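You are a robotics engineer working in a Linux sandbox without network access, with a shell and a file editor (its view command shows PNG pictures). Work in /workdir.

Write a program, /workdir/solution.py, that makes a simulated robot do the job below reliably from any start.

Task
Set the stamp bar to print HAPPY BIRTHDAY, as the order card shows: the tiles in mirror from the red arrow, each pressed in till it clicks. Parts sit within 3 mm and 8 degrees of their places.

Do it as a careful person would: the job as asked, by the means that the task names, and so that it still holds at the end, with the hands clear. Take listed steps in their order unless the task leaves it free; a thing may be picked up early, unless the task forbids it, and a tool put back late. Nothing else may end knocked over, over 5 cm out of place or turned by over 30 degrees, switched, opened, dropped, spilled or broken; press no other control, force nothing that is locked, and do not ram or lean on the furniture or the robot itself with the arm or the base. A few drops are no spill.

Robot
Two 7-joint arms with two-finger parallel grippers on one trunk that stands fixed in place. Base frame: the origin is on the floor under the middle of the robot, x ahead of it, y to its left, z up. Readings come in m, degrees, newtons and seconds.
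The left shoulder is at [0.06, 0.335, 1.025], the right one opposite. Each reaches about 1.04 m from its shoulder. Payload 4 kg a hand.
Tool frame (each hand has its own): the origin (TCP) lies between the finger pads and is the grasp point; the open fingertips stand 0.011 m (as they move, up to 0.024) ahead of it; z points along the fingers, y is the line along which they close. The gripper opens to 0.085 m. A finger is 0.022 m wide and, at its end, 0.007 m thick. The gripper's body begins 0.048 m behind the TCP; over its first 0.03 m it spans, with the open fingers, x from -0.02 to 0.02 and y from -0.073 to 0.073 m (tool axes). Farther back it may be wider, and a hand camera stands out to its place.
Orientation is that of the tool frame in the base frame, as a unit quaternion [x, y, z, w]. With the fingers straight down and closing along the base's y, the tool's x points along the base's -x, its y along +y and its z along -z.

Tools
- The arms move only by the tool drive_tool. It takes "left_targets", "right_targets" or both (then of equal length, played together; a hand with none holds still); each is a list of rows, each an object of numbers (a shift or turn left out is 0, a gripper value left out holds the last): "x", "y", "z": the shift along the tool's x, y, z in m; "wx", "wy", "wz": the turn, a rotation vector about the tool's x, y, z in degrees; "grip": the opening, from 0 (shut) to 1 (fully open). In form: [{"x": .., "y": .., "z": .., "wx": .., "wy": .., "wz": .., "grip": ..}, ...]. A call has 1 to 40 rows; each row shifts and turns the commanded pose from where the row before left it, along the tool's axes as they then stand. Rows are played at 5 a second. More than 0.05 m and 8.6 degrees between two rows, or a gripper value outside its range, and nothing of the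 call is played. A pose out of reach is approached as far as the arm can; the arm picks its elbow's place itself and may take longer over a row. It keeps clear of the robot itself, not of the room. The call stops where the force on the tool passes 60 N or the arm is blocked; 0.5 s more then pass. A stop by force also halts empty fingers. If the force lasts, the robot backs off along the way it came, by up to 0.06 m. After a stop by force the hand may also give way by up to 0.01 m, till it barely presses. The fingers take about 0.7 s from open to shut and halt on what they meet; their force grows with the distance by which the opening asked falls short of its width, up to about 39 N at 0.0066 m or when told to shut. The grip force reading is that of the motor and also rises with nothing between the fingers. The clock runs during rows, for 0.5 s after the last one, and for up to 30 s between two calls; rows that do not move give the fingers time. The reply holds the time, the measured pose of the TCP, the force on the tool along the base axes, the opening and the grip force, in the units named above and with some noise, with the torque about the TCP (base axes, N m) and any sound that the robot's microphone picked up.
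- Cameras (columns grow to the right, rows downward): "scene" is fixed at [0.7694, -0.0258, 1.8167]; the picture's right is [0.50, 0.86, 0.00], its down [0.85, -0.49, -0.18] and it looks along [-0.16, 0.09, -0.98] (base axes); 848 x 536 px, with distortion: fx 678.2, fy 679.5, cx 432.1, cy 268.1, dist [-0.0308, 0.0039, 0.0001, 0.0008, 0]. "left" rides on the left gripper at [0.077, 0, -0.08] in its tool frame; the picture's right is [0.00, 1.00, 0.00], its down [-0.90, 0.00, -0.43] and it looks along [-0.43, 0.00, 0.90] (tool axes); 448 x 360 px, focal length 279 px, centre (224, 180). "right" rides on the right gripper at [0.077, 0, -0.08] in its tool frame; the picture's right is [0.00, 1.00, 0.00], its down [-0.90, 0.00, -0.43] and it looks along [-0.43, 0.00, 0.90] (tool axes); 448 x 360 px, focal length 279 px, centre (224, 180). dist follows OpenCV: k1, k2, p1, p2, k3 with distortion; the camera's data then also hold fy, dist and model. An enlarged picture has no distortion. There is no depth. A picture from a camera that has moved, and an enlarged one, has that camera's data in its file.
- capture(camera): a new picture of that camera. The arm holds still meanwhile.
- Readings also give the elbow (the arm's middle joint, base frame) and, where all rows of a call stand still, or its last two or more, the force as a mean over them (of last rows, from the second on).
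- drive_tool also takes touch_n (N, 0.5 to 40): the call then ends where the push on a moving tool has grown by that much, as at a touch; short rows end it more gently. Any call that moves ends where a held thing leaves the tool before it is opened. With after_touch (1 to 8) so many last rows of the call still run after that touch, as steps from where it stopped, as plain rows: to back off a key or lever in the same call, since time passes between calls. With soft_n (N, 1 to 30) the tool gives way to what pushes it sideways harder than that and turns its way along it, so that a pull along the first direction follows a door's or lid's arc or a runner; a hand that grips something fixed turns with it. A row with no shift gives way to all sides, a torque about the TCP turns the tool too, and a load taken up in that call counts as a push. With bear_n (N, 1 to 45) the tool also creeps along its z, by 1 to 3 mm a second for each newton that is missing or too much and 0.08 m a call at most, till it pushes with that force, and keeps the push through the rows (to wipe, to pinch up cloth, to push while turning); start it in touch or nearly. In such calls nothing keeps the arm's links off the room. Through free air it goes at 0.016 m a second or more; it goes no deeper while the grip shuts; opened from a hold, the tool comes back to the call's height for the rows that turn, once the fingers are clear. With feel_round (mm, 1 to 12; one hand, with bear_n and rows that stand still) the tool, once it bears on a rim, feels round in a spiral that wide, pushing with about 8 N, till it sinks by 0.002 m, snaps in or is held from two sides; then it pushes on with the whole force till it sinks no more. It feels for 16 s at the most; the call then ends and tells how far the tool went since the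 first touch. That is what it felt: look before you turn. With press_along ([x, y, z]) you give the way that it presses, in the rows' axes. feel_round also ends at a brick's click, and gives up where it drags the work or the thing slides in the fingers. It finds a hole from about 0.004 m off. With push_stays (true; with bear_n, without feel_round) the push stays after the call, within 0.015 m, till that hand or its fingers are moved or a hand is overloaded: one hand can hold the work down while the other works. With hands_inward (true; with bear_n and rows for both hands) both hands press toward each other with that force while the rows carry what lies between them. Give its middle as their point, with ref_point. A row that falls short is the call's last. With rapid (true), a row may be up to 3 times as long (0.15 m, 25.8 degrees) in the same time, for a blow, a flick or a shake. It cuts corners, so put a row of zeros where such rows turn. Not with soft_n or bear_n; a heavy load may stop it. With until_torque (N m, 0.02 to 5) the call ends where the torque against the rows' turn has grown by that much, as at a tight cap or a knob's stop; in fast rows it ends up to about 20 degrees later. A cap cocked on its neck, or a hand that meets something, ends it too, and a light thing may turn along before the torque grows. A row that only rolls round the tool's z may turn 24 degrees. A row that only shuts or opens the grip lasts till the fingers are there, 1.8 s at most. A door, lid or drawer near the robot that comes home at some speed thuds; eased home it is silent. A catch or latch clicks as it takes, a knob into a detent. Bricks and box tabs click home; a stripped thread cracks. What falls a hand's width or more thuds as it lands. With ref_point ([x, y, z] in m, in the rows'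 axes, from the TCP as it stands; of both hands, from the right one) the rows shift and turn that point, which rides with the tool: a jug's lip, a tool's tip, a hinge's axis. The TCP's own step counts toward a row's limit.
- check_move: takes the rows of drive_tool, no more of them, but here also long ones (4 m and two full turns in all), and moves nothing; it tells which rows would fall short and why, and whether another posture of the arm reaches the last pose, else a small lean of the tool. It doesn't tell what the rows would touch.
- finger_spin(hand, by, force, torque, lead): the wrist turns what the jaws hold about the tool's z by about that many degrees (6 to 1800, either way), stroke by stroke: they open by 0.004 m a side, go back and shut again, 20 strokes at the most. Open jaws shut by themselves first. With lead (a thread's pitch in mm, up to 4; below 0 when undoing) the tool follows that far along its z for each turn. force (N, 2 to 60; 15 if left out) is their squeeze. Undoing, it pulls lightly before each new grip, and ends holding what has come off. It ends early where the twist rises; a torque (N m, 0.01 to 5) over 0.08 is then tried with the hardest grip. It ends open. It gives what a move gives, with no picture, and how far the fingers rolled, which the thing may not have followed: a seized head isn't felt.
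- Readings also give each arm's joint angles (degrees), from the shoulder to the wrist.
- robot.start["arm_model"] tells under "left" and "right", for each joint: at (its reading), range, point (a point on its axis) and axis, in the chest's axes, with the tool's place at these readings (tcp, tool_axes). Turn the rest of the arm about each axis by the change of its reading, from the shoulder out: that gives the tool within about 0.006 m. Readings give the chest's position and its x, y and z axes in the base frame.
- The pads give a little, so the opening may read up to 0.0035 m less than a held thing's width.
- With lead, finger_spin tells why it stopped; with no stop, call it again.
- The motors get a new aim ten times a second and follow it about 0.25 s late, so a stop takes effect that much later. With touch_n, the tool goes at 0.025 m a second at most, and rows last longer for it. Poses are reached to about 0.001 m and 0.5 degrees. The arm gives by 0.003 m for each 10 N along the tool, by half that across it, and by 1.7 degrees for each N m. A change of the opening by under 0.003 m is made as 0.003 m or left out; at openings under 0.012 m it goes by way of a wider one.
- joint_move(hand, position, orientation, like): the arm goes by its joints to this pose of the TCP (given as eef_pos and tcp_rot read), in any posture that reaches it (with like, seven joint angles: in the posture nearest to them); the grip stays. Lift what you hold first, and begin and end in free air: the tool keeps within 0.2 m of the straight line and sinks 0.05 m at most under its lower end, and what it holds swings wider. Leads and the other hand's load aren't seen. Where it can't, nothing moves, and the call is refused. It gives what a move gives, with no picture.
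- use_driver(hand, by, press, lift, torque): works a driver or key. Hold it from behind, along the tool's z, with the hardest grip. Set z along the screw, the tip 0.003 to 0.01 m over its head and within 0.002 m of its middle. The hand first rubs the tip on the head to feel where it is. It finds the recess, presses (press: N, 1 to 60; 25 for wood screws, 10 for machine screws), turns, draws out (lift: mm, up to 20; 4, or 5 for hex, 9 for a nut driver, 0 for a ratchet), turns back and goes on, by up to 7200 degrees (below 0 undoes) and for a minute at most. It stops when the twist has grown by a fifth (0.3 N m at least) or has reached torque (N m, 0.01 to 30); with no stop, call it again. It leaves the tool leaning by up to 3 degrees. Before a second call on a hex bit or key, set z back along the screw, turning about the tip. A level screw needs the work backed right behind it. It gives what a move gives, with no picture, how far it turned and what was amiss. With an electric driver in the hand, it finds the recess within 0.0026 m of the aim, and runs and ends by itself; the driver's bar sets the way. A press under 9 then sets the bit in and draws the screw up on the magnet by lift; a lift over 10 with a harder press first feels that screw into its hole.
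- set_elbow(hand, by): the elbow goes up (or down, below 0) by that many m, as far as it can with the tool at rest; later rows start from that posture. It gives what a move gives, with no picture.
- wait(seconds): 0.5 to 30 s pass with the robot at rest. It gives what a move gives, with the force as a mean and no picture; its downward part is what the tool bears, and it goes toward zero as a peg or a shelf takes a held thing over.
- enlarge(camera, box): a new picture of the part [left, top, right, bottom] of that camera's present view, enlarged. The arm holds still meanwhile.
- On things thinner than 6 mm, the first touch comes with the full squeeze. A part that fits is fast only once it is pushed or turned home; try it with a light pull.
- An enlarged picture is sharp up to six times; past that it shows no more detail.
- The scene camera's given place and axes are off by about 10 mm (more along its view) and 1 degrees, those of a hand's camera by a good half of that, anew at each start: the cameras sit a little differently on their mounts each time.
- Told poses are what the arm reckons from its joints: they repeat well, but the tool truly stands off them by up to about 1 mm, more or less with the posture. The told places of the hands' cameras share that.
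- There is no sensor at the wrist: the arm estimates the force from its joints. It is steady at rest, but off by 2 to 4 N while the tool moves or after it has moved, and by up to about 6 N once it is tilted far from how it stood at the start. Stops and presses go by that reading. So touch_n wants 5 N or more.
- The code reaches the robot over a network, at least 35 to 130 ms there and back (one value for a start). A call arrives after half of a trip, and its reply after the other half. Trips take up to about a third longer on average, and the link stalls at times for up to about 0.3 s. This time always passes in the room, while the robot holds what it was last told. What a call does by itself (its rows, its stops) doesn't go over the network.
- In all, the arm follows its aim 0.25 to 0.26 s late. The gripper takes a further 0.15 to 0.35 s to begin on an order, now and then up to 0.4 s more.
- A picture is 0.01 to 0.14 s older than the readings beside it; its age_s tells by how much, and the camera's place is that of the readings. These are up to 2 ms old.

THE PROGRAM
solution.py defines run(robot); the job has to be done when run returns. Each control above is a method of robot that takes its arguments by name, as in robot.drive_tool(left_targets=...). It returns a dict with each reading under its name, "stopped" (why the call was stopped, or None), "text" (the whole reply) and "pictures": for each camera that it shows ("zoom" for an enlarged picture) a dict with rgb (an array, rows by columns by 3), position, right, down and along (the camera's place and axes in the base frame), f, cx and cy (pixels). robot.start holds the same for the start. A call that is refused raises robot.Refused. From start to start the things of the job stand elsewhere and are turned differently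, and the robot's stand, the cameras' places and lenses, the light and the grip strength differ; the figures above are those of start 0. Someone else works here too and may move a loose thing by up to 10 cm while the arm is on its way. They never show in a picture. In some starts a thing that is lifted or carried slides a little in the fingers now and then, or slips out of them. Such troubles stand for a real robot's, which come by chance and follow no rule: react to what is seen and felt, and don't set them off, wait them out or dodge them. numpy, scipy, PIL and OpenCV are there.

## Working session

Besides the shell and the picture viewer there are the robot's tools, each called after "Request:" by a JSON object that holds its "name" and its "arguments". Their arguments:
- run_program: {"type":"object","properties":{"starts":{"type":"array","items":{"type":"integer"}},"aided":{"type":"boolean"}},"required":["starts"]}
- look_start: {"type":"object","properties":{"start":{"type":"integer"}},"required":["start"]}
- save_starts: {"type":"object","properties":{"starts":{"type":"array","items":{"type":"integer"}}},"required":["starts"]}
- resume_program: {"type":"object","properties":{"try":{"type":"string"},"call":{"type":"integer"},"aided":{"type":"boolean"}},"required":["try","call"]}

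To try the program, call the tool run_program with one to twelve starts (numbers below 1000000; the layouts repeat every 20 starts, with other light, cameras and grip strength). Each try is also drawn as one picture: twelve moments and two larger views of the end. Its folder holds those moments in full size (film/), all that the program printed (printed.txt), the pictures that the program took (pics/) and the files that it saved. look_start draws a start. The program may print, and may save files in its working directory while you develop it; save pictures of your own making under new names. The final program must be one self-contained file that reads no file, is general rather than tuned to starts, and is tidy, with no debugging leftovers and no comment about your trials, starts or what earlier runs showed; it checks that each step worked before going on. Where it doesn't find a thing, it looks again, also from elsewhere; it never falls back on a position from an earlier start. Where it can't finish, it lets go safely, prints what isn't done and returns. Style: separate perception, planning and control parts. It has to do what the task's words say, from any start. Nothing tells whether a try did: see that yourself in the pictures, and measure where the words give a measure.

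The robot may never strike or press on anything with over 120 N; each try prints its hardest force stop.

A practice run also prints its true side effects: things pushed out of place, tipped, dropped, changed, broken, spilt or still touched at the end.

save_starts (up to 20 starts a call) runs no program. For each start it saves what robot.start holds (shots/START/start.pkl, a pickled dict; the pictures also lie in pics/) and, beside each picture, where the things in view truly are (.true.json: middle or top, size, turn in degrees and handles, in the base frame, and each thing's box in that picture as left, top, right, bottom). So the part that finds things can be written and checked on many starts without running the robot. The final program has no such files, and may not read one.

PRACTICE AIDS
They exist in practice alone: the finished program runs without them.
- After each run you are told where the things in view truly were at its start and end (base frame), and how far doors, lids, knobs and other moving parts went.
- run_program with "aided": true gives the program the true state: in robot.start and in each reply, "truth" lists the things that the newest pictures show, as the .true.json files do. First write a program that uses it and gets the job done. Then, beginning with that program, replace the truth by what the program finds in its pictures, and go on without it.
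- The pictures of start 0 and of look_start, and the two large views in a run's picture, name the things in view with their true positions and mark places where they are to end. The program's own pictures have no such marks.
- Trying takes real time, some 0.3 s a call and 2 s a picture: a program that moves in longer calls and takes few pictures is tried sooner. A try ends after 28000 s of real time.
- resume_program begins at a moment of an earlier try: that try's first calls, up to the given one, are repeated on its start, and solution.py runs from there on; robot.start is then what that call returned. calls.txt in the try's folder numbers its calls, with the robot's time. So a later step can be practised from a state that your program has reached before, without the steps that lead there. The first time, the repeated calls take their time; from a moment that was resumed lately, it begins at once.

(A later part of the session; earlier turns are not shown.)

```bash
cd /workdir; cat src/00_head.py src/10_views.py src/11_bar.py
```

```text
"""Set the stamp bar to print HAPPY BIRTHDAY.

The hand cameras survey the table and are calibrated on the bar's slots. Each
tile is then found, read, gripped by its ends, lined up over its slot by eye and
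pressed home. A tile that lies on its side, or that the hand cannot take straight
to its slot, is first set down on a free spot and taken again.

Poses are 4x4 matrices in the base frame; lengths are in m and angles in degrees.
"""
import functools
import itertools
from dataclasses import dataclass, field

import cv2
import numpy as np
from scipy import ndimage
from scipy.optimize import least_squares
from scipy.spatial import ConvexHull, cKDTree
from scipy.spatial.transform import Rotation

# =============================================================================
# The parts
# =============================================================================

MM = 0.001
X, Y, Z = np.eye(3)
HEART = "*"
TEXT = "HAPPY" + HEART + "BIRTHDAY"
TABLE_Z = 0.76                                 # nominal; measured from the bar
WORK_AREA = np.array([[0.20, -0.66], [0.93, 0.66]])

# Tile frame: origin in the middle of the face under the letter, z out of that
# face, y toward the letter's top. Boxes are (low corner, high corner).
TILE_BODY = np.array([[-10.0, -13.5, -13.0], [10.0, 13.5, 0.0]]) * MM
TILE_FOOT = np.array([[-7.0, -9.0, -20.0], [7.0, 9.0, -13.0]]) * MM
TILE_RELIEF = np.array([[-7.4, -10.4, 0.0], [7.4, 10.4, 2.0]]) * MM
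TILE_MIDDLE = np.array([0.0, 0.0, -9.0]) * MM
EDGE_RADIUS = 0.7 * MM
STROKE_RADIUS = 1.1 * MM

# Letters as seen on a tile (in mirror): polylines x0, y0, x1, y1, ... in mm.
STEM = [6.25, -9.2, 6.25, 9.2]
GLYPHS = {
    "A": [[-6.25, -9.2, 0, 9.2, 6.25, -9.2], [-4.2, -3.4, 4.2, -3.4]],
    "B": [STEM + [0.3, 9.2, -3.3, 7.8, -4.7, 4.8, -3.3, 1.7, 0.3, 0.4],
          [6.25, 0.4, -0.3, 0.4, -4.3, -1, -5.9, -4.4, -4.3, -7.8, -0.3, -9.2, 6.25, -9.2]],
    "D": [STEM + [1.2, 9.2, -2.3, 8, -5, 4.6, -6, 0, -5, -4.6, -2.3, -8, 1.2, -9.2, 6.25, -9.2]],
    "E": [[-6.25, -9.2] + STEM + [-6.25, 9.2], [6.25, 0, -3.7, 0]],
    "H": [STEM, [-6.25, -9.2, -6.25, 9.2], [-6.25, 0, 6.25, 0]],
    "I": [[0, -9.2, 0, 9.2], [-3.4, 9.2, 3.4, 9.2], [-3.4, -9.2, 3.4, -9.2]],
    "L": [[-6.25, -9.2] + STEM],
    "M": [STEM + [0, -1.8, -6.25, 9.2, -6.25, -9.2]],
    "P": [STEM + [0, 9.2, -3.6, 8.2, -5.7, 5.7, -5.7, 2.6, -3.6, 0.1, 0, -0.9, 6.25, -0.9]],
    "R": [STEM + [0, 9.2, -3.4, 8.2, -5.5, 5.9, -5.5, 3.1, -3.4, 0.8, 0, -0.2, 6.25, -0.2],
          [0, -0.2, -6.25, -9.2]],
    "T": [[0, -9.2, 0, 9.2], [-6.25, 9.2, 6.25, 9.2]],
    "V": [[-6.25, 9.2, 0, -9.2, 6.25, 9.2]],
    "Y": [[-6.25, 9.2, 0, 0, 6.25, 9.2], [0, 0, 0, -9.2]],
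    HEART: [[0, -6.6, -6.1, 1, -6.1, 4.4, -3.4, 6.3, 0, 2.9, 3.4, 6.3, 6.1, 4.4, 6.1, 1, 0, -6.6]],
}
HALF_TURN_ALIKE = "HI"

# Bar frame: origin in the middle of its top, x toward the red arrow, z up. A tile
# that is set right has the same axes.
BAR_BOX = np.array([[-172.5, -23.0, -19.0], [172.5, 23.0, 0.0]]) * MM
SLOT_X = (139.75 - 21.5 * np.arange(len(TEXT))) * MM
SLOT_MOUTH = np.array([17.4, 21.4]) * MM
ARROW = np.array([[153.3, 0.0], [167.3, -11.0], [167.3, 11.0]]) * MM
SEATED_Z = 13.0 * MM                           # tile origin over the bar's top, when home

# The hands
HANDS = ("left", "right")
SIDES = (1.0, -1.0)
FULL_OPENING = 0.085
FINGERTIP = 0.0235                             # ahead of the TCP, at a tile's width
PICTURE = np.array([448.0, 360.0])


# =============================================================================
# Geometry
# =============================================================================

def unit(v):
    return v / np.maximum(np.linalg.norm(v, axis=-1, keepdims=True), 1e-12)


def pose_of(position=(0.0, 0.0, 0.0), axes=np.eye(3)):
    pose = np.eye(4)
    pose[:3, :3] = axes
    pose[:3, 3] = position
    return pose


def rotation(vector):
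    """Matrix of a rotation vector in radians."""
    return cv2.Rodrigues(np.asarray(vector, float))[0]


def rotation_vector(axes):
    return Rotation.from_matrix(axes).as_rotvec()


def about(axis, degrees):
    return rotation(np.radians(degrees) * axis)


def inverse(pose):
    return pose_of(-pose[:3, :3].T @ pose[:3, 3], pose[:3, :3].T)


def carry(pose, points):
    """Points given in the frame of a pose, in the frame that the pose is given in."""
    return points @ pose[:3, :3].T + pose[:3, 3]


def shifted(pose, shift):
    return pose_of(pose[:3, 3] + shift, pose[:3, :3])


def nudged(pose, step):
    """The pose after a shift (step[:3]) and a turn (step[3:], radians) along its own axes."""
    return pose @ pose_of(step[:3], rotation(step[3:]))


def angle_between(a, b):
    return np.degrees(np.arccos(np.clip(unit(a) @ unit(b), -1.0, 1.0)))


def gap_between(a, b):
    """Distance and angle from one pose to another."""
    cosine = (np.trace(a[:3, :3].T @ b[:3, :3]) - 1.0) / 2.0
    return np.linalg.norm(a[:3, 3] - b[:3, 3]), np.degrees(np.arccos(np.clip(cosine, -1.0, 1.0)))


def fingers_down(yaw=0.0, pitch=0.0):
    """Tool axes. At yaw 0 the camera is on the robot's side; pitch turns it to look back."""
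    return about(Z, yaw) @ np.diag([-1.0, 1.0, -1.0]) @ about(Y, pitch)


def corners(box):
    return np.array(list(itertools.product(*box.T)))


def grown(box, margin):
    return box + np.array([[-1.0], [1.0]]) * margin


def box_distance(box, points):
    """Signed distance of points to a box."""
    excess = np.maximum(box[0] - points, points - box[1])
    return np.linalg.norm(np.maximum(excess, 0.0), axis=-1) + np.minimum(excess.max(axis=-1), 0.0)


def hidden_by(box, points, eye):
    """Which of the points the box hides from the eye."""
    ray = eye - points
    ray = np.where(np.abs(ray) < 1e-9, 1e-9, ray)
    a, b = (box[0] - points) / ray, (box[1] - points) / ray
    enter, leave = np.minimum(a, b).max(axis=1), np.maximum(a, b).min(axis=1)
    return (enter < leave) & (leave > 0.0) & (enter < 1.0)


# =============================================================================
# Perception: pictures and edge fitting
# =============================================================================

@dataclass
class Camera:
    """What has been learnt about one hand camera."""
    mount: np.ndarray = field(default_factory=lambda: np.eye(4))    # true pose in the told one
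    cast: np.ndarray = field(default_factory=lambda: np.zeros(2))   # log red/green, blue/green of grey

    def learn_cast(self, views):
        colour = np.concatenate([cv2.blur(v.rgb, (5, 5))[:220:4, ::4].reshape(-1, 3) for v in views])
        logs = np.log(colour + 12.0)
        tint = logs[:, [0, 2]] - logs[:, [1]]
        grey = (np.abs(tint) < 0.15).all(axis=1) & (colour.max(axis=1) < 245) & (colour[:, 1] > 90)
        if grey.sum() > 50:
            self.cast = np.median(tint[grey], axis=0)


class View:
    """One undistorted picture and the place it was taken from."""

    def __init__(self, picture, camera):
        axes = np.column_stack([picture["right"], picture["down"], picture["along"]])
        self.told = pose_of(picture["position"], Rotation.from_matrix(axes).as_matrix())
        self.camera = camera
        self.rgb = np.asarray(picture["rgb"])
        self.f = float(picture["f"])
        self.centre = np.array([picture["cx"], picture["cy"]]) - 0.5
        self.size = np.array(self.rgb.shape[1::-1])
        self.blockers = []                     # (pose, box) of things known to be in the way

    @property
    def pose(self):
        return self.told @ self.camera.mount

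    @property
    def eye(self):
        return self.pose[:3, 3]

    def colour(self):
        return cv2.GaussianBlur(self.rgb.astype(np.float32), (0, 0), 0.9)

    def tints(self, colour):
        """Log red/green and blue/green of colours, free of the camera's cast."""
        logs = np.log(colour + 12.0)
        return (logs[..., 0] - logs[..., 1] - float(self.camera.cast[0]),
                logs[..., 2] - logs[..., 1] - float(self.camera.cast[1]))

    def pinkness(self, colour):
        """Above 0 for pink and red; 0 or less for grey, wood, blue and green."""
        red, blue = self.tints(colour)
        return np.minimum(np.minimum(red, red + 1.5 * blue), 2.0 * red - 1.2 * blue)

    def pale_pink(self, colour):
        """Whether colours may be a tile's body: in any light, next to wood, or burnt out."""
        red, blue = self.tints(colour)
        return ((red > 0.015) & (red < 0.5) & (red + blue > 0.0) & (blue < red + 0.1)) | (colour.min(axis=-1) > 225)

    def project(self, points):
        local = carry(inverse(self.pose), points)
        return local[..., :2] / np.maximum(local[..., 2:], 1e-3) * self.f + self.centre

    def shows(self, pixels, border=1.0):
        return ((pixels >= border) & (pixels <= self.size - 1 - border)).all(axis=-1)

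    def unblocked(self, points):
        free = np.ones(len(points), bool)
        for pose, box in self.blockers:
            back = inverse(pose)
            free &= ~hidden_by(box, carry(back, points), carry(back, self.eye))
        return free

    def at_height(self, pixels, z):
        """Where the rays through the pixels meet a level plane."""
        flat = (np.asarray(pixels, float) - self.centre) / self.f
        rays = np.concatenate([flat, np.ones(flat.shape[:-1] + (1,))], axis=-1) @ self.pose[:3, :3].T
        return self.eye + rays * ((z - self.eye[2]) / np.minimum(rays[..., 2:], -1e-3))

    def sample(self, pixels):
        grid = np.asarray(pixels, np.float32).reshape(len(pixels), -1, 2)
        values = cv2.remap(self.colour, grid, None, cv2.INTER_LINEAR, borderMode=cv2.BORDER_REPLICATE)
        return values.reshape(pixels.shape[:-1] + (3,))

    def homography(self, plane):
        """Takes (x, y, 1) on the z = 0 plane of a pose to pixels."""
        local = inverse(self.pose) @ plane
        lens = np.array([[self.f, 0, self.centre[0]], [0, self.f, self.centre[1]], [0, 0, 1]])
        return lens @ local[:3, [0, 1, 3]]

    def flatten(self, image, plane, low, step, shape):
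        """The image as it lies on a plane: columns along x, rows along y, from the point low."""
        grid = np.array([[step, 0, low[0]], [0, step, low[1]], [0, 0, 1]])
        return cv2.warpPerspective(image, self.homography(plane) @ grid, tuple(shape),
                                   flags=cv2.INTER_LINEAR | cv2.WARP_INVERSE_MAP)


@functools.cache
def clear_of_fingers():
    """The part of a wide picture that the open fingers leave free."""
    mask = np.ones(PICTURE[::-1].astype(int), np.uint8)
    finger = np.array([[86, 216], [126, 216], [126, 280], [76, 360], [0, 360], [0, 280]])
    for outline in (finger, finger * [-1, 1] + [448, 0]):
        cv2.fillPoly(mask, [outline.astype(np.int32)], 0)
    return mask


DARK_INSIDE, OUTLINE, CREASE = range(3)


@dataclass
class Edges:
    """Points on a thing's visible edges, each with the way out across its edge."""
    points: np.ndarray
    across: np.ndarray
    kind: np.ndarray

    @classmethod
    def seen_from(cls, eye, points, along, outward, kind):
        across = unit(np.cross(along, eye - points))
        across *= np.where(np.sum(across * outward, axis=1) < 0, -1.0, 1.0)[:, None]
        return cls(points, across, np.broadcast_to(kind, len(points)))

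    @classmethod
    def joined(cls, parts):
        return cls(*(np.concatenate(column) for column in zip(*((p.points, p.across, p.kind) for p in parts))))

    def only(self, keep):
        return Edges(self.points[keep], self.across[keep], self.kind[keep])

    def moved(self, pose):
        return Edges(carry(pose, self.points), self.across @ pose[:3, :3].T, self.kind)


@dataclass
class Matches:
    """Edge points of a thing, each with the plane through the camera that it was seen in."""
    view: View
    points: np.ndarray
    planes: np.ndarray
    weights: np.ndarray
    kind: np.ndarray
    rise: np.ndarray            # 1 where the picture gets brighter outward, -1 where darker
    pixel: float = MM           # size of a pixel at the thing
    bleed: float = 0.0          # how far bright parts spread into dark ones

    def misses(self, pose):
        local = carry(inverse(self.view.pose) @ pose, self.points)
        return np.sum(local * self.planes, axis=1) - self.rise * self.bleed


def match_edges(view, model, pose, reach):
    """Looks across each edge of the model, up to reach either way, for its like in the picture."""
    edges = model(carry(inverse(pose), view.eye))
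    world = edges.moved(pose)
    pixels = view.project(world.points)
    keep = view.shows(pixels, 2.0) & view.unblocked(world.points)
    edges, world, pixels = edges.only(keep), world.only(keep), pixels[keep]
    if len(pixels) == 0:
        return Matches(view, edges.points, edges.points, np.zeros(0), edges.kind, np.zeros(0))
    per_mm = view.project(world.points + MM * world.across) - pixels
    scale = np.median(np.linalg.norm(per_mm, axis=1))
    normals = unit(per_mm)
    span = max(reach / MM * scale, 1.6)
    step = max(0.7, span / 12.0)
    count = int(np.ceil(span / step)) + 2
    offsets = np.arange(-count, count + 1) * step
    colour = view.sample(pixels[:, None] + normals[:, None] * offsets[None, :, None])
    level = colour[..., 1].mean(axis=1, keepdims=True) + 25.0
    slope = (colour[:, 2:] - colour[:, :-2]) / (2.0 * min(step, 1.2) * level[..., None])
    green, less_pink = slope[..., 1], np.maximum(slope[..., 1] - slope[..., 0], 0.0)
    kind = edges.kind[:, None]
    response = np.where(kind == DARK_INSIDE, np.maximum(green, 0.0),
                        np.abs(green) + np.where(kind == OUTLINE, less_pink, 0.0))
    left, middle, right = response[:, :-2], response[:, 1:-1], response[:, 2:]
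    nearness = np.exp(-0.5 * (offsets[2:-2] / (0.7 * span)) ** 2)
    merit = np.where((middle > left) & (middle >= right), middle / (middle + 0.05) * nearness, 0.0)
    rows, best = np.arange(len(pixels)), merit.argmax(axis=1)
    a, b, c = left[rows, best], middle[rows, best], right[rows, best]
    offset = offsets[2:-2][best] + 0.5 * step * np.clip((c - a) / np.maximum(2 * b - a - c, 1e-9), -1, 1)
    weights = np.where(merit[rows, best] > 0, b ** 2 / (b ** 2 + 0.02 ** 2), 0.0)
    target = (pixels + normals * offset[:, None] - view.centre) / view.f
    planes = unit(np.column_stack([normals, -np.sum(normals * target, axis=1)]))
    rise = np.tanh(green[rows, best + 1] / 0.1)
    return Matches(view, edges.points, planes, weights, edges.kind, rise, MM / scale)


def fit_pose(views, model, pose, reaches, prior=None, slack=(0.03, 0.03, 0.03, 0.5, 0.5, 0.5)):
    """Pulls a model's pose onto the edges in the views; returns it with the last matches.

    slack tells how far the pose may plausibly lie from the prior, along and about its axes.
    """
    prior = pose if prior is None else prior
    stiffness = (0.6 * MM / np.asarray(slack)) ** 2
    for reach in reaches:
        found = [match_edges(view, model, pose, reach * MM) for view in views]
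        for tolerance in (0.5 * reach * MM, 0.25 * reach * MM):
            back = inverse(pose) @ prior
            normal = np.diag(np.concatenate([stiffness, np.full(len(found), 10.0)]))
            pull = normal @ np.concatenate([back[:3, 3], cv2.Rodrigues(back[:3, :3])[0][:, 0],
                                            [0.4 * m.pixel - m.bleed for m in found]])
            for k, m in enumerate(found):
                planes = m.planes @ (m.view.pose[:3, :3].T @ pose[:3, :3])
                rows = np.hstack([planes, np.cross(m.points, planes), -np.outer(m.rise, np.eye(len(found))[k])])
                misses = m.misses(pose)
                weights = m.weights / (1.0 + (misses / max(tolerance, 1.2 * m.pixel)) ** 2) ** 2
                normal += rows.T @ (rows * weights[:, None])
                pull -= rows.T @ (weights * misses)
            step = np.linalg.solve(normal, pull)
            pose = nudged(pose, step[:6])
            for m, change in zip(found, step[6:]):
                m.bleed = np.clip(m.bleed + change, -0.5 * m.pixel, 1.5 * m.pixel)
    return pose, found


def support(found, pose, kinds, tolerance=0.45 * MM):
    """Share of the expected edge points of these kinds that the pictures bear out, and their number."""
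    hits = np.concatenate([
        (m.weights * np.exp(-(m.misses(pose) / max(tolerance, m.pixel)) ** 4))[np.isin(m.kind, kinds)] for m in found])
    return (hits.mean() if len(hits) else 0.0), len(hits)


def polygon_samples(outline, spacing, inset):
    """Points along an anticlockwise outline in z = 0, with the ways along and out of it."""
    points, along = [], []
    for a, b in zip(outline, np.roll(outline, -1, axis=0)):
        length = np.linalg.norm(b - a)
        for s in np.linspace(inset, length - inset, max(2, round(length / spacing))):
            points.append([*(a + (b - a) * s / length), 0.0])
            along.append([*((b - a) / length), 0.0])
    return np.array(points), np.array(along), np.cross(along, Z)


def rectangle(half):
    return np.array([[1, -1], [1, 1], [-1, 1], [-1, -1]]) * np.asarray(half)


# =============================================================================
# Perception: the bar, and the cameras' mounts
# =============================================================================

SLOT_EDGES = polygon_samples(rectangle(SLOT_MOUTH / 2), 2.0 * MM, 1.5 * MM)


def seat_in_bar(slot):
    """Pose in the bar's frame of a tile that is home in that slot."""
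    return pose_of([SLOT_X[slot], 0.0, SEATED_Z])


def bar_model(filled=()):
    """Edge model of the bar: the mouths of its empty slots and the letters in the filled ones."""
    points, along, outward = SLOT_EDGES
    empty = [k for k in range(len(TEXT)) if k not in filled]
    mouths = (points[None] + SLOT_X[empty, None, None] * X).reshape(-1, 3)
    along, outward = np.tile(along, (len(empty), 1)), np.tile(outward, (len(empty), 1))

    def model(eye):
        edges = Edges.seen_from(eye, mouths, along, outward, DARK_INSIDE)
        letters = []
        for k in filled:
            seat = seat_in_bar(k)
            local_eye = eye - seat[:3, 3]
            edges = edges.only(~hidden_by(grown(TILE_BODY, 1.5 * MM), edges.points - seat[:3, 3], local_eye))
            letter = glyph_edges(TEXT[k], local_eye)
            letters.append(letter.only(slice(None, None, 3)).moved(seat))
        return Edges.joined([edges] + letters)

    return model


def comb_template(yaw, step, filled):
    """Zero-mean pattern of the bright bar with its dark slots, turned by yaw."""
    half = np.abs(about(Z, yaw)[:2, :2]) @ (BAR_BOX[1, :2] + 2 * MM)
    x, y = np.meshgrid(*(np.arange(-n, n + 1) * step for n in np.ceil(half / step)))
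    local = np.stack([x, y], axis=-1) @ about(Z, yaw)[:2, :2]
    slot = np.clip(np.round((SLOT_X[0] - local[..., 0]) / (SLOT_X[0] - SLOT_X[1])), 0, len(TEXT) - 1).astype(int)
    off_x, off_y = np.abs(local[..., 0] - SLOT_X[slot]), np.abs(local[..., 1])
    on_bar = (np.abs(local) < BAR_BOX[1, :2] - 3 * MM).all(axis=-1)
    dark = (off_x < SLOT_MOUTH[0] / 2) & (off_y < SLOT_MOUTH[1] / 2) & ~np.isin(slot, filled)
    bright = on_bar & ~dark
    rib = bright & (off_y < SLOT_MOUTH[1] / 2)
    pattern = bright / bright.sum() + rib / rib.sum() - 2.0 * dark / max(dark.sum(), 1)
    return pattern.astype(np.float32)


def arrow_redness(view, bar):
    """How red the bar is where its arrow should be; 0 if that is out of the picture."""
    spots = carry(bar, np.array([[x, y, 0.0] for x in (160 * MM, 164 * MM) for y in (-2 * MM, 2 * MM)]))
    pixels = view.project(spots)
    if not (view.shows(pixels) & view.unblocked(spots)).all():
        return 0.0
    red, _ = view.tints(view.sample(pixels))
    return float(np.median(red))


def search_bar(view, top_z, yaws, area):
    """Best place of the empty bar's pattern in one wide view: (pose, strength)."""
    step, pad = 2.0 * MM, 0.18
    low = area[0] - pad
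    shape = np.ceil((area[1] - area[0] + 2 * pad) / step).astype(int)
    plane = pose_of([0.0, 0.0, top_z])
    grey = np.log(view.colour.min(axis=2) + 20.0)
    detail = np.clip(grey - cv2.GaussianBlur(grey, (0, 0), 6.0), -0.5, 0.5) * clear_of_fingers()
    flat = view.flatten(detail.astype(np.float32), plane, low, step, shape)
    best = (None, -np.inf)
    for yaw in yaws:
        template = comb_template(yaw, step, ())
        _, strength, _, corner = cv2.minMaxLoc(cv2.matchTemplate(flat, template, cv2.TM_CCORR))
        if strength > best[1]:
            middle = low + (np.array(corner) + np.array(template.shape[::-1]) // 2) * step
            best = (pose_of([*middle, top_z], about(Z, yaw)), strength)
    return best


def fit_bar(views, bar, filled=(), reaches=(4, 3, 2, 1.2, 0.8), slack=(0.03, 0.03, 0.01, 0.003, 0.01, 0.2)):
    """Refines the bar's pose: (pose, matches, share of its edges that were found)."""
    pose, found = fit_pose(views, bar_model(filled), bar, reaches, slack=slack)
    share, count = support(found, pose, [DARK_INSIDE], 0.6 * MM)
    return pose, found, share if count >= 60 else 0.0


def find_bar(views, top_z):
    """The empty bar's pose from wide views, or None."""
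    best = (None, 0.0)
    for view in views:
        pose, _ = search_bar(view, top_z, np.arange(0.0, 180.0, 3.0), WORK_AREA)
        pose, found, share = fit_bar([view], pose)
        for turned in (pose, pose @ pose_of(axes=about(Z, 180.0))):
            merit = share * len(found[0].points)
            if share > 0.5 and arrow_redness(view, turned) > 0.15 and merit > best[1]:
                best = (turned, merit)
    return best[0]


def sight_bar(view, bar, with_arrow):
    """The empty bar's matches in one wide view, from a rough pose; or None.

    The slots are all alike, so it takes either the arrow or a pose that is less than half a slot off.
    """
    best = (None, 0.72)
    for along, across in itertools.product((0.0, -6 * MM, 6 * MM), (0.0, -7 * MM, 7 * MM) if with_arrow else (0.0,)):
        pose, found, share = fit_bar([view], bar @ pose_of([along, across, 0.0]))
        sure = arrow_redness(view, pose) > 0.15 or (not with_arrow and abs(carry(inverse(bar), pose[:3, 3])[0]) < 0.01)
        if share > best[1] and sure and gap_between(pose, bar)[0] < 0.025:
            best = (found[0], share)
            if share > 0.97:
                break
    return best[0]


def calibrate(camera, sightings, bar, top=None):
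    """Sets a camera's mount so that its sightings of the bar agree; returns the bar's pose.

    top is a point of the bar's top that the hand has touched, if there is one.
    """
    spread = np.array([6 * MM] * 3 + [np.radians(0.7)] * 3)
    trust = [np.sqrt(m.weights / max(m.weights.sum(), 150.0)) / (0.001 * np.linalg.norm(m.view.eye - bar[:3, 3]))
             for m in sightings]

    def misses(x):
        camera.mount = nudged(np.eye(4), x[6:] * spread)
        pose = nudged(bar, x[:6] * spread)
        height = (pose[2, 3] - TABLE_Z + BAR_BOX[0, 2]) / (6 * MM)
        if top is not None:
            height = carry(inverse(pose), top)[2] / (0.2 * MM)
        plausible = [*x[6:], *(pose[:2, 2] / np.radians(1.0)), height]
        return np.concatenate([m.misses(pose) * t for m, t in zip(sightings, trust)] + [plausible, 0.1 * x[:6]])

    x = np.zeros(12)
    for _ in range(2):
        x = least_squares(misses, x, max_nfev=8).x
        misses(x)
        pose = nudged(bar, x[:6] * spread)
        trust = [t / np.sqrt(1.0 + (m.misses(pose) / (1.5 * MM)) ** 2) for m, t in zip(sightings, trust)]
    return pose
```

```bash
cd /workdir; cat src/12_tiles.py src/13_cloud.py src/14_table.py
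```

```text
# =============================================================================
# Perception: tiles
# =============================================================================

GLYPH_STEP, GLYPH_HALF = 0.1 * MM, 16.0 * MM


@functools.cache
def glyph_field(letter):
    """Distance from the letter's strokes (below 0 within them) on a grid over the tile's face."""
    ticks = np.arange(-GLYPH_HALF, GLYPH_HALF + GLYPH_STEP / 2, GLYPH_STEP)
    grid = np.stack(np.meshgrid(ticks, ticks), axis=-1)
    distance = np.full(grid.shape[:2], np.inf)
    for line in GLYPHS[letter]:
        nodes = np.reshape(line, (-1, 2)) * MM
        for a, b in zip(nodes, nodes[1:]):
            share = np.clip((grid - a) @ (b - a) / ((b - a) @ (b - a)), 0.0, 1.0)
            distance = np.minimum(distance, np.linalg.norm(grid - a - share[..., None] * (b - a), axis=-1))
    return (distance - STROKE_RADIUS).astype(np.float32)


def glyph_distance(letter, points):
    field_ = glyph_field(letter)
    index = np.clip(np.round((points[..., :2] + GLYPH_HALF) / GLYPH_STEP).astype(int), 0, len(field_) - 1)
    return field_[index[..., 1], index[..., 0]]


def relief_clearance(letter, points, eye):
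    """How far the rays from the eye through the points pass from the raised letter."""
    ray = eye - points
    ray = ray / np.where(np.abs(ray[:, 2:]) < 1e-4, 1e-4, ray[:, 2:])
    heights = np.linspace(0.0, TILE_RELIEF[1, 2], 4)
    return glyph_distance(letter, points[:, None] + ray[:, None] * (heights - points[:, 2:])[..., None]).min(axis=1)


@functools.cache
def glyph_outline(letter):
    """Points on the sides of the letter's strokes, with the ways along and out of them."""
    points, along = [], []
    for line in GLYPHS[letter]:
        nodes = np.reshape(line, (-1, 2)) * MM
        for a, b in zip(nodes, nodes[1:]):
            way = np.append(unit(b - a), 0.0)
            count = max(2, round(np.linalg.norm(b - a) / MM))
            for share, side in itertools.product((np.arange(count) + 0.5) / count, (-1, 1)):
                points.append(np.append(a + share * (b - a), 0.0))
                along.append(side * way)
            points += [np.append(a, 0.0), np.append(b, 0.0)]
            along += [np.cross(way, Z), np.cross(Z, way)]
    outward = np.cross(along, Z)
    points = np.array(points) + STROKE_RADIUS * outward
    keep = glyph_distance(letter, points + 0.8 * MM * outward) > 0.68 * MM
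    return points[keep], np.array(along)[keep], outward[keep]


def glyph_edges(letter, eye):
    """Where the raised letter stands out against the tile's face."""
    points, along, outward = glyph_outline(letter)
    wall_seen = np.sum((eye - points) * outward, axis=1) > 0
    points = points + np.where(wall_seen, 0.0, TILE_RELIEF[1, 2])[:, None] * Z
    beside = points + 0.7 * MM * outward
    behind = beside - (eye - beside) * (beside[:, 2:] / max(eye[2], 1e-4))
    keep = (relief_clearance(letter, beside, eye) > 0.3 * MM) & (unit(eye)[2] > 0.3)
    keep &= (np.abs(behind[:, :2]) < TILE_BODY[1, :2]).all(axis=1)
    return Edges.seen_from(eye, points, along, outward, DARK_INSIDE).only(keep)


def box_edge_samples(box, spacing):
    """Points on the axes of a box's rounded edges, with the way along and the two faces that meet there."""
    core, axes, rows = grown(box, -EDGE_RADIUS), np.eye(3), []
    for i, a, b in itertools.product(range(3), (0, 1), (0, 1)):
        j, k = (i + 1) % 3, (i + 2) % 3
        count = max(3, round((core[1, i] - core[0, i]) / spacing))
        for s in np.linspace(core[0, i] + 0.8 * MM, core[1, i] - 0.8 * MM, count):
            point = s * axes[i] + core[a, j] * axes[j] + core[b, k] * axes[k]
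            rows.append([point, axes[i], (2 * a - 1) * axes[j], (2 * b - 1) * axes[k]])
    return np.array(rows)


@functools.cache
def block_samples(spacing):
    foot = box_edge_samples(TILE_FOOT, spacing)
    foot = foot[np.maximum(foot[:, 2, 2], foot[:, 3, 2]) < 0.5]
    return box_edge_samples(TILE_BODY, spacing), foot


def block_edges(eye, spacing=1.2 * MM):
    """The visible edges of a tile's body and foot."""
    parts = []
    for samples, other in zip(block_samples(spacing), (TILE_FOOT, TILE_BODY)):
        points, along, first, second = samples.transpose(1, 0, 2)
        sight = unit(eye - points)
        facing = np.stack([np.sum(sight * first, axis=1), np.sum(sight * second, axis=1)])
        kind = np.where(facing.min(axis=0) > 0, CREASE, OUTLINE)
        edges = Edges.seen_from(eye, points, along, first + second, kind)
        edges.points = points + EDGE_RADIUS * np.where(kind[:, None] == CREASE, unit(first + second), edges.across)
        keep = (facing.max(axis=0) > 0) & ((kind == OUTLINE) | (facing.min(axis=0) > 0.12))
        keep &= ~hidden_by(other, edges.points, eye)
        parts.append(edges.only(keep))
    return Edges.joined(parts)


def tile_model(letter):
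    """Edge model of a tile; with no letter, of its body and foot alone."""
    def model(eye):
        block = block_edges(eye)
        if letter is None or unit(eye)[2] < 0.3:
            return block.only(~hidden_by(TILE_RELIEF, block.points, eye))
        block = block.only((relief_clearance(letter, block.points, eye) > 0.5 * MM) | (block.points[:, 2] < -2 * MM))
        return Edges.joined([block, glyph_edges(letter, eye)])
    return model


@functools.cache
def face_samples():
    """Points on the tile's faces, away from their edges, with the faces' normals."""
    points, normals = [], []
    for box, i, side in itertools.product((TILE_BODY, TILE_FOOT), range(3), (0, 1)):
        ticks = [np.linspace(lo + 1.5 * MM, hi - 1.5 * MM, round((hi - lo) / (2.5 * MM))) for lo, hi in box.T]
        ticks[i] = [box[side, i]]
        face = list(itertools.product(*ticks))
        points += face
        normals += [(2 * side - 1) * np.eye(3)[i]] * len(face)
    points, normals = np.array(points), np.array(normals)
    outside = np.minimum(*(box_distance(b, points + 0.5 * MM * normals) for b in (TILE_BODY, TILE_FOOT))) > 0
    return points[outside], normals[outside]


def colours_at(view, pose, points):
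    """The colours at those of a thing's points that the view shows, and which they are."""
    world = carry(pose, points)
    pixels = view.project(world)
    shown = view.shows(pixels) & view.unblocked(world)
    return (view.sample(pixels[shown]) if shown.any() else np.zeros((0, 3))), shown


def pink_share(views, pose):
    """Share of the tile's bare faces that look pale pink (or are burnt out white)."""
    points, normals = face_samples()
    votes = []
    for view in views:
        eye = carry(inverse(pose), view.eye)
        seen = np.sum(unit(eye - points) * normals, axis=1) > 0.2
        for box in (TILE_BODY, TILE_FOOT, grown(TILE_RELIEF, 0.5 * MM)):
            seen &= ~hidden_by(box, points + 0.1 * MM * normals, eye)
        colour, _ = colours_at(view, pose, points[seen])
        votes.append(view.pale_pink(colour))
    votes = np.concatenate(votes)
    return votes.mean() if len(votes) else 0.0


def relief_redness(views, pose):
    """How much redder than the body the raised letter is; None if no view shows it."""
    grid = np.array(list(itertools.product(np.linspace(-6.5, 6.5, 9), np.linspace(-9.5, 9.5, 11), [1.2]))) * MM
    values = []
    for view in views:
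        seen = ~hidden_by(grown(TILE_BODY, 0.5 * MM), grid, carry(inverse(pose), view.eye))
        colour, _ = colours_at(view, pose, grid[seen])
        if len(colour) > 40:
            values.append(np.percentile(view.pinkness(colour), 85))
    return max(values) if values else None


def read_letter(views, pose):
    """The letter on a tile at this pose: (letter, pose turned to suit it, likeness, lead over the next)."""
    grid = np.array(list(itertools.product(np.linspace(-8.8, 8.8, 30), np.linspace(-12, 12, 40), [0.0]))) * MM
    half_turn = np.array([-1.0, -1.0, 1.0])
    likeness, weight = {}, 0.0
    for view in views:
        eye = carry(inverse(pose), view.eye)
        colour, shown = colours_at(view, pose, grid)
        if unit(eye)[2] < 0.4 or shown.mean() < 0.8:
            continue
        redness = view.tints(colour)[0]
        redness = np.minimum(redness, np.percentile(redness, 85))
        weight += unit(eye)[2] ** 2
        for letter, turned in itertools.product(GLYPHS, (False, True)):
            if not (turned and letter in HALF_TURN_ALIKE):
                flip = half_turn if turned else 1.0
                ink = np.clip(0.5 - relief_clearance(letter, grid[shown] * flip, eye * flip) / MM, 0.0, 1.0)
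                score = unit(ink - ink.mean()) @ unit(redness - redness.mean())
                likeness[letter, turned] = likeness.get((letter, turned), 0.0) + score * unit(eye)[2] ** 2
    if not likeness:
        return None, pose, 0.0, 0.0
    first, second = sorted(likeness, key=likeness.get, reverse=True)[:2]
    pose = pose @ pose_of(axes=about(Z, 180.0 * first[1]))
    return first[0], pose, likeness[first] / weight, (likeness[first] - likeness[second]) / weight


@dataclass(eq=False)
class Tile:
    pose: np.ndarray
    letter: str = None          # None while its face has not been read
    quality: float = 0.0

    @property
    def middle(self):
        return carry(self.pose, TILE_MIDDLE)

    @property
    def tilt(self):
        return angle_between(self.pose[:3, 2], Z)

    @property
    def lowest(self):
        return lowest_point(self.pose)


TILE_CORNERS = np.vstack([corners(box) for box in (TILE_BODY, TILE_FOOT, TILE_RELIEF)])


def lowest_point(pose):
    return carry(pose, TILE_CORNERS)[:, 2].min()


def settle_tile(views, pose, letter, reaches=(2.5, 1.6, 1.0, 0.7), **limits):
    """Fits a tile from a rough pose, reads it and rates the fit; None if it is no tile."""
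    pose, found = fit_pose(views, tile_model(letter), pose, reaches, **limits)
    if pink_share(views, pose) < 0.6:
        return None
    read, turned, likeness, lead = read_letter(views, pose)
    if read is not None and likeness > 0.5 and (read != letter or gap_between(turned, pose)[1] > 90):
        letter = read
        pose, found = fit_pose(views, tile_model(letter), turned, (1.6, 1.0, 0.7))
        read, turned, likeness, lead = read_letter(views, pose)
    outline, count = support(found, pose, [OUTLINE])
    crease, _ = support(found, pose, [CREASE], 0.6 * MM)
    pink = pink_share(views, pose)
    if read is not None:
        strokes, _ = support(found, pose, [DARK_INSIDE])
        good = (read == letter and gap_between(turned, pose)[1] < 90 and likeness > 0.8 and lead > 0.02
                and strokes > 0.55 and outline > 0.25 and pink > 0.75)
        return Tile(pose, letter, 0.2 + (likeness + strokes + outline + 0.3 * crease) / 3.3) if good else None
    redness = relief_redness(views, pose)
    quality = (2.0 * outline + 0.5 * crease + pink) / 3.5
    good = count > 45 and quality > 0.72 and pink > 0.88 and (redness is None or redness > 0.25)
    return Tile(pose, letter, quality) if good else None


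def spread_of(points):
    """Middle of a plane point set, and the matrix that stretches a round set to its shape."""
    values, vectors = np.linalg.eigh(np.cov(points.T))
    return points.mean(axis=0), vectors @ np.diag(np.sqrt(np.maximum(values, 1e-12))) @ vectors.T


def signature(points):
    """Rings-by-sectors histogram of a point set that has been made round."""
    radius, angle = np.linalg.norm(points, axis=1), np.arctan2(points[:, 1], points[:, 0])
    counts = np.histogram2d(radius, angle, (10, 72), ((0.0, 3.0), (-np.pi, np.pi)))[0]
    counts = ndimage.gaussian_filter(counts, (0.6, 1.8), mode=("constant", "wrap"))
    counts = counts / np.sqrt(np.arange(10) + 1.0)[:, None]
    counts -= 0.7 * counts.mean(axis=1, keepdims=True)
    return counts / np.linalg.norm(counts)


@functools.cache
def glyph_signature(letter):
    rows, columns = np.nonzero(glyph_field(letter)[::2, ::2] < 0.3 * MM)
    points = np.column_stack([columns, rows]) * 2 * GLYPH_STEP - GLYPH_HALF
    middle, shape = spread_of(points)
    return middle, shape, np.fft.rfft(signature((points - middle) @ np.linalg.inv(shape)))


def letter_guesses(view, pixels, z):
    """Rough (letter, pose) pairs for a red blob that may be a letter at about height z."""
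    spot = view.at_height(pixels.mean(axis=0), z)
    sight = unit(view.eye - spot)
    facing = rotation(unit(np.cross(Z, sight)) * np.radians(angle_between(Z, sight)))
    rays = view.at_height(pixels, z) - view.eye
    points = ((rays * ((spot - view.eye) @ sight / (rays @ sight))[:, None] + view.eye - spot) @ facing)[:, :2]
    middle, shape = spread_of(points)
    seen = np.fft.rfft(signature((points - middle) @ np.linalg.inv(shape)))
    ranked = []
    for letter in GLYPHS:
        _, own_shape, own = glyph_signature(letter)
        likeness = np.fft.irfft(seen * np.conj(own)).sum(axis=0)
        for sector in np.nonzero((likeness >= np.roll(likeness, 1)) & (likeness > np.roll(likeness, -1)))[0]:
            warp = shape @ about(Z, 5.0 * sector)[:2, :2] @ np.linalg.inv(own_shape)
            large, small = np.linalg.svd(warp)[1]
            if likeness[sector] > 0.6 and 0.85 < large < 1.25 and small > 0.4:
                ranked.append((likeness[sector], letter, warp))
    for _, letter, warp in sorted(ranked, key=lambda entry: -entry[0])[:2]:
        u, (large, small), vt = np.linalg.svd(warp)
        lean = np.sqrt(1.0 - (small / large) ** 2) * vt[1]
        columns = [np.vstack([warp / large, sign * lean]) for sign in (1.0, -1.0)]
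        options = [facing @ np.column_stack([c[:, 0], c[:, 1], np.cross(c[:, 0], c[:, 1])]) for c in columns]
        options.sort(key=lambda axes: -axes[2, 2])
        level = about(Z, np.degrees(np.arctan2(*(options[0][1::-1, 0] + options[0][:2, 1] * [-1, 1]))))
        for axes in [level] * bool(options[0][2, 2] > 0.8) + options:
            yield letter, pose_of(spot - axes @ np.append(glyph_signature(letter)[0], MM), axes)


def tiles_by_letter(view, z):
    """Tiles whose letter shows in the view; z is roughly the height of the letters."""
    pink = view.pinkness(view.colour).astype(np.float32)
    tiles, tried = [], []
    for level in (0.3, 0.2, 0.45):
        count, labels, stats, middles = cv2.connectedComponentsWithStats((pink > level).astype(np.uint8))
        for k in range(1, count):
            spot = view.at_height(middles[k], z)
            per_mm = view.f * MM / np.linalg.norm(spot - view.eye)
            area = stats[k, cv2.CC_STAT_AREA] / per_mm ** 2
            whole = view.shows(np.array([stats[k, :2], stats[k, :2] + stats[k, 2:4] - 1])).all()
            known = any(np.linalg.norm(view.project(t.pose[:3, 3]) - middles[k]) < 10 * per_mm for t in tiles)
            again = any(np.linalg.norm(spot - s) < 0.6 * MM and 0.7 < area / a < 1.4 for s, a in tried)
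            if known or again or not whole or not 30 < area < 300 or stats[k, 2:4].max() > 32 * per_mm:
                continue
            tried.append((spot, area))
            pixels = np.argwhere(labels == k)[:, ::-1]
            best = None
            for letter, pose in letter_guesses(view, pixels, z):
                tile = settle_tile([view], pose, letter)
                if tile and tile.letter and (best is None or tile.quality > best.quality):
                    best = tile
                if best and best.quality > 1.08:
                    break
            tiles += [best] if best else []
    return tiles


@functools.cache
def resting_axes():
    """A spread of the ways a tile can lie, leaving out those that differ by a half turn of the letter."""
    ways = [about(Z, yaw) @ about(X, flip) for flip in (0, 180) for yaw in range(0, 180, 12)]
    for lean in [about(Y, 90), about(X, 90), about(X, 55), about(Y, 62), about(X, 25), about(Y, 28)]:
        ways += [about(Z, yaw) @ lean for yaw in range(0, 360, 12)]
    return ways


def tiles_by_shape(view, table_z, known):
    """Tiles that show no letter, found by the edges of their body and foot."""
    spot = view.at_height(view.size / 2.0, table_z + 0.011)
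    per_mm = view.f * MM / np.linalg.norm(spot - view.eye)
    shrink = min(1.0, 1.0 / per_mm)
    small = cv2.resize(view.colour, None, fx=shrink, fy=shrink, interpolation=cv2.INTER_AREA)
    pink = view.pinkness(small)
    pale = view.pale_pink(small).astype(np.float32)
    tinted = ((pink > 0.04) & (small[..., 1] > 25)).astype(np.float32)
    for tile in known:
        hull = cv2.convexHull(np.round(view.project(carry(tile.pose, TILE_CORNERS)) * shrink).astype(np.int32))
        for mask in (pale, tinted):
            cv2.fillConvexPoly(mask, hull, 0.0)
    room = (cv2.blur(pale, (13, 13)) > 0.6) & (cv2.blur(tinted, (31, 31)) > 0.02)
    if not room.any():
        return []
    channels = np.dstack([np.log(small[..., 1] + 25.0), 2.0 * np.clip(pink, 0.0, 0.15)]).astype(np.float32)
    dx, dy = cv2.Sobel(channels, -1, 1, 0) / 8.0, cv2.Sobel(channels, -1, 0, 1) / 8.0
    strongest = (dx ** 2 + dy ** 2).argmax(axis=2)[..., None]
    dx, dy = np.take_along_axis(dx, strongest, 2)[..., 0], np.take_along_axis(dy, strongest, 2)[..., 0]
    size, way, pad = np.hypot(dx, dy), np.arctan2(dy, dx), 40
    layers = []
    for k in range(12):
        layer = (size / (size + 0.03) * np.cos(way - np.pi * k / 12) ** 12).astype(np.float32)
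        layers.append(np.pad(0.5 * (layer + cv2.dilate(layer, np.ones((3, 3)))), pad))
    height, width = room.shape
    ranked = []
    for axes in resting_axes():
        pose = pose_of(spot - axes @ TILE_MIDDLE, axes)
        edges = block_edges(carry(inverse(pose), view.eye), 4.0 * MM).moved(pose)
        edges = edges.only(edges.kind == OUTLINE)
        pixels = view.project(edges.points)
        normals = view.project(edges.points + MM * edges.across) - pixels
        bins = np.round(np.arctan2(normals[:, 1], normals[:, 0]) * 12 / np.pi).astype(int) % 12
        offsets = np.clip(np.round((pixels - view.project(spot)) * shrink).astype(int), -pad, pad) + pad
        total = sum(layers[k][v:v + height, u:u + width] for k, (u, v) in zip(bins, offsets)) * room
        _, score, _, place = cv2.minMaxLoc(total)
        ranked.append((score / (len(bins) + 4.0), axes, (np.array(place) + 0.5) / shrink - 0.5))
    tiles = []
    for score, axes, pixel in sorted(ranked, key=lambda entry: -entry[0])[:8]:
        if score > 0.3:
            pose = pose_of(view.at_height(pixel, spot[2]) - axes @ TILE_MIDDLE, axes)
            tiles.append(settle_tile([view], pose, None, (3.0, 2.2, 1.5, 1.0, 0.7)))
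    return [tile for tile in tiles if tile]


def distinct(tiles):
    """The best of each group of sightings that are of one tile."""
    kept = []
    for tile in sorted(tiles, key=lambda t: -t.quality):
        if all(np.linalg.norm(tile.middle - other.middle) > 0.015 for other in kept):
            kept.append(tile)
    return kept


def tiles_in(view, table_z):
    """The tiles in an enlarged view. The card's printed letters are left out: they lie too low."""
    def standing(tiles):
        return [t for t in tiles if -0.006 < t.lowest - table_z < 0.045]

    tiles = standing(tiles_by_letter(view, table_z + 0.021))
    return distinct(tiles + standing(tiles_by_shape(view, table_z, tiles)))


def triangulated(views, guesses, table_z):
    """The tiles that two views from different places agree on, from guesses at them."""
    tiles = [settle_tile(views, guess.pose, guess.letter, (4.0, 2.5, 1.6, 1.0, 0.7)) for guess in guesses]
    return distinct([tile for tile in tiles if tile and tile.lowest > table_z - 0.004])


def grasp_seen(view, tool, expected, letter):
    """The tool's pose in the frame of the tile that it holds, or None if the view shows no such tile."""
    slack = np.abs(expected[:3, :3]) @ [[2 * MM, 0.01], [0.3 * MM, 0.3], [2 * MM, 0.01]]
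    best = (None, 0.5)
    for shift_x, shift_z, turn in [(0, 0, 0), (0, 4, 0), (4, 0, 0), (-4, 0, 0), (0, 0, 20), (0, 0, -20), (0, 4, 20),
                                   (0, 4, -20), (0, 0, 40), (0, 0, -40), (0, -4, 0)]:
        pivot = pose_of(0.8 * FINGERTIP * Z)
        slide = pivot @ pose_of([shift_x * MM, 0.0, shift_z * MM], about(Y, turn)) @ inverse(pivot)
        pose, found = fit_pose([view], tile_model(letter), tool @ slide @ inverse(expected), (3.0, 2.0, 1.2, 0.8),
                               slack=slack.T.ravel())
        share, count = support(found, pose, [OUTLINE, DARK_INSIDE])
        if share > best[1] and count > 40 and pink_share([view], pose) > 0.7:
            best = (inverse(pose) @ tool, share)
        if best[1] > 0.82:
            break
    return best[0]


def pink_spots(view, table_z):
    """Places on the table that look pink in a wide view and are worth a closer look."""
    colour = cv2.GaussianBlur(view.colour, (0, 0), 1.0)
    pink = view.pinkness(colour)
    red, blue = view.tints(colour)
    cloth = cv2.morphologyEx(((pink > 0.2) & (blue > 0.2)).astype(np.uint8), cv2.MORPH_OPEN, np.ones((9, 9)))
    wood = ((blue < -0.12) & (red > 0.05) & (pink < 0.0) & (colour[..., 1] > 50)).astype(np.uint8)
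    other = cv2.dilate(cloth | cv2.morphologyEx(wood, cv2.MORPH_OPEN, np.ones((2, 2))), np.ones((9, 9)))
    strength = (pink * (colour[..., 1] + 8.0) * (1 - other) * clear_of_fingers()).astype(np.float32)
    pixels = np.argwhere((strength >= cv2.dilate(strength, np.ones((9, 9)))) & (strength > 6.5))[:, ::-1]
    spots = view.at_height(pixels[view.shows(pixels, 12.0)], table_z + 0.018)
    within = ((spots[:, :2] > WORK_AREA[0]) & (spots[:, :2] < WORK_AREA[1])).all(axis=1)
    return spots[within & (np.linalg.norm(spots - view.eye, axis=1) < 0.62)]


# =============================================================================
# Perception: whatever else stands on the table
# =============================================================================

def stereo_points(view, partners):
    """Points on the edges in a wide view, in its camera's frame, by sweeping level planes.

    The partners are taken a few centimetres away, one sideways and one ahead.
    """
    def detail(v):
        grey = np.log(cv2.GaussianBlur(v.rgb.astype(np.float32).mean(axis=2), (0, 0), 0.7) + 20.0)
        return grey - cv2.GaussianBlur(grey, (0, 0), 2.5)

    free = clear_of_fingers().astype(np.float32)
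    own, others = detail(view), [np.dstack([detail(p), free]) for p in partners]
    drop = 1.0 / np.linspace(1.0 / (view.eye[2] + 0.3), 1.0 / 0.12, 160)
    energy = cv2.blur(own * own, (5, 5))
    costs = np.empty((len(drop),) + own.shape, np.float32)
    for k, z in enumerate(view.eye[2] - drop):
        plane = pose_of([0.0, 0.0, z])
        back = np.linalg.inv(view.homography(plane))
        total = 0.0
        for partner, image in zip(partners, others):
            warped = cv2.warpPerspective(image, partner.homography(plane) @ back, tuple(view.size),
                                         flags=cv2.INTER_LINEAR | cv2.WARP_INVERSE_MAP)
            cost = np.minimum(cv2.blur((warped[..., 0] - own) ** 2, (5, 5)) / (energy + 2e-4), 1.5)
            total = total + np.where(warped[..., 1] > 0.99, cost, 0.6)
        costs[k] = total / len(partners)
    rows, columns = np.nonzero((np.abs(own) > 0.03) & (energy > 0.03 ** 2) & (free > 0))
    curves = costs[:, rows, columns].T
    best = curves.argmin(axis=1)
    inner = np.clip(best, 1, len(drop) - 2)
    a, b, c = (curves[np.arange(len(best)), inner + k] for k in (-1, 0, 1))
    rival = np.where(np.abs(np.arange(len(drop)) - best[:, None]) > 4, curves, np.inf).min(axis=1)
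    sure = (best == inner) & (b < 0.36) & (rival > 1.5 * b + 0.08)
    index = inner + 0.5 * (a - c) / np.maximum(a + c - 2.0 * b, 1e-6)
    heights = view.eye[2] - 1.0 / np.interp(index, np.arange(len(drop)), 1.0 / drop)
    points = view.at_height(np.column_stack([columns, rows])[sure], heights[sure, None])
    points = points[(np.linalg.norm(points - view.eye, axis=1) < 0.75) & (points[:, 2] > TABLE_Z - 0.04)]
    return carry(inverse(view.pose), points)


def thinned(points, size):
    """One point, the mean, for each cube of that size."""
    _, which, count = np.unique(np.floor(points / size).astype(int), axis=0, return_inverse=True, return_counts=True)
    return np.column_stack([np.bincount(which.ravel(), column) for column in points.T]) / count[:, None]


def merge_scans(scans, agreement):
    """The points of (view, points) scans that a scan from elsewhere bears out, or that lie thick."""
    clouds = []
    for view, points in scans:
        cloud = carry(view.pose, points)
        near = ((cloud[:, :2] > WORK_AREA[0] - 0.1) & (cloud[:, :2] < WORK_AREA[1] + 0.15)).all(axis=1)
        clouds.append(cloud[near])
    trees = [cKDTree(cloud) for cloud in clouds]
    kept = []
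    for k, cloud in enumerate(clouds):
        votes = sum(np.isfinite(tree.query(cloud, k=[3], distance_upper_bound=agreement)[0][:, 0])
                    for j, tree in enumerate(trees) if j != k)
        dense = trees[k].query_ball_point(cloud, 0.01, return_length=True)
        kept.append(cloud[dense >= np.where(votes > 0, 8, 36)])
    return thinned(np.concatenate(kept), 0.004)


def with_tall_things_filled_in(cloud, table_z):
    """Tall things show only in part from above, so each is taken for a full column."""
    heights = cloud[:, 2] - table_z
    low, tall, middling = cloud[heights <= 0.14], cloud[heights > 0.14], cloud[heights > 0.045, :2]
    tall = tall[cKDTree(tall[:, :2]).query_ball_point(tall[:, :2], 0.05, return_length=True) >= 20]
    if not len(tall):
        return low
    around = 0.012 * np.array([about(Z, turn)[:2, 0] for turn in range(0, 360, 60)])
    base = [middling[cKDTree(tall[:, :2]).query(middling)[0] < 0.04], (tall[:, None, :2] + around).reshape(-1, 2)]
    base = thinned(np.vstack(base), 0.012)
    levels = np.linspace(table_z + 0.02, max(np.percentile(tall[:, 2], 98) + 0.01, table_z + 0.28), 18)
    return np.vstack([low, *(np.column_stack([base, np.full(len(base), z)]) for z in levels)])


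TILE_POINTS = np.vstack([box_edge_samples(box, 3.0 * MM)[:, 0] for box in (TILE_BODY, TILE_FOOT, TILE_RELIEF)])
BAR_POINTS = np.array(list(itertools.product(np.linspace(*BAR_BOX[:, 0], 87), np.linspace(*BAR_BOX[:, 1], 7), [0.0])))


@dataclass
class Table:
    """What is known of the table and of the things on it."""
    z: float = TABLE_Z
    bar: np.ndarray = None
    filled: set = field(default_factory=set)
    tiles: list = field(default_factory=list)          # the loose ones
    cloud: np.ndarray = None                           # edge points of everything else

    def seat(self, slot):
        return self.bar @ seat_in_bar(slot)

    def set_tiles(self):
        return [Tile(self.seat(slot), TEXT[slot]) for slot in self.filled]

    def drop_points(self, pose, box):
        self.cloud = self.cloud[box_distance(box, carry(inverse(pose), self.cloud)) > 14 * MM]

    def note_tile(self, tile):
        """Enters a sighting in place of the earlier ones of that tile."""
        if all(np.linalg.norm(tile.middle - other.middle) > 0.012 for other in self.set_tiles()):
            self.tiles = [t for t in self.tiles if np.linalg.norm(t.middle - tile.middle) > 0.015] + [tile]
            for box in (TILE_BODY, TILE_FOOT):
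                self.drop_points(tile.pose, box)

    def tile_at(self, point):
        near = [t for t in self.tiles if np.linalg.norm(t.middle - point) < 0.016]
        return min(near, key=lambda t: np.linalg.norm(t.middle - point), default=None)

    def forget(self, tile):
        self.tiles = [t for t in self.tiles if t is not tile]

    def shows_flat(self, point):
        """Whether the survey found only flat things, such as the card's print, round the point."""
        heights = self.cloud[np.linalg.norm(self.cloud[:, :2] - point[:2], axis=1) < 0.01, 2] - self.z
        heights = heights[heights < 0.06]
        return len(heights) >= 5 and np.percentile(heights, 80) < 0.013

    def known_points(self, without=None, with_bar=True):
        """Points on the tiles and the bar."""
        tiles = [t for t in self.tiles if t is not without] + (self.set_tiles() if with_bar else [])
        bar = carry(self.bar, BAR_POINTS if with_bar else BAR_POINTS[:0])
        return np.vstack([bar, *(carry(t.pose, TILE_POINTS) for t in tiles)])

    def unexplained(self, spots):
        """The spots that no tile with a known letter accounts for."""
        known = np.reshape([t.middle for t in self.tiles + self.set_tiles() if t.letter], (-1, 3))
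        return spots[~(np.linalg.norm(spots[:, None] - known, axis=2) < 0.021).any(axis=1)]
```

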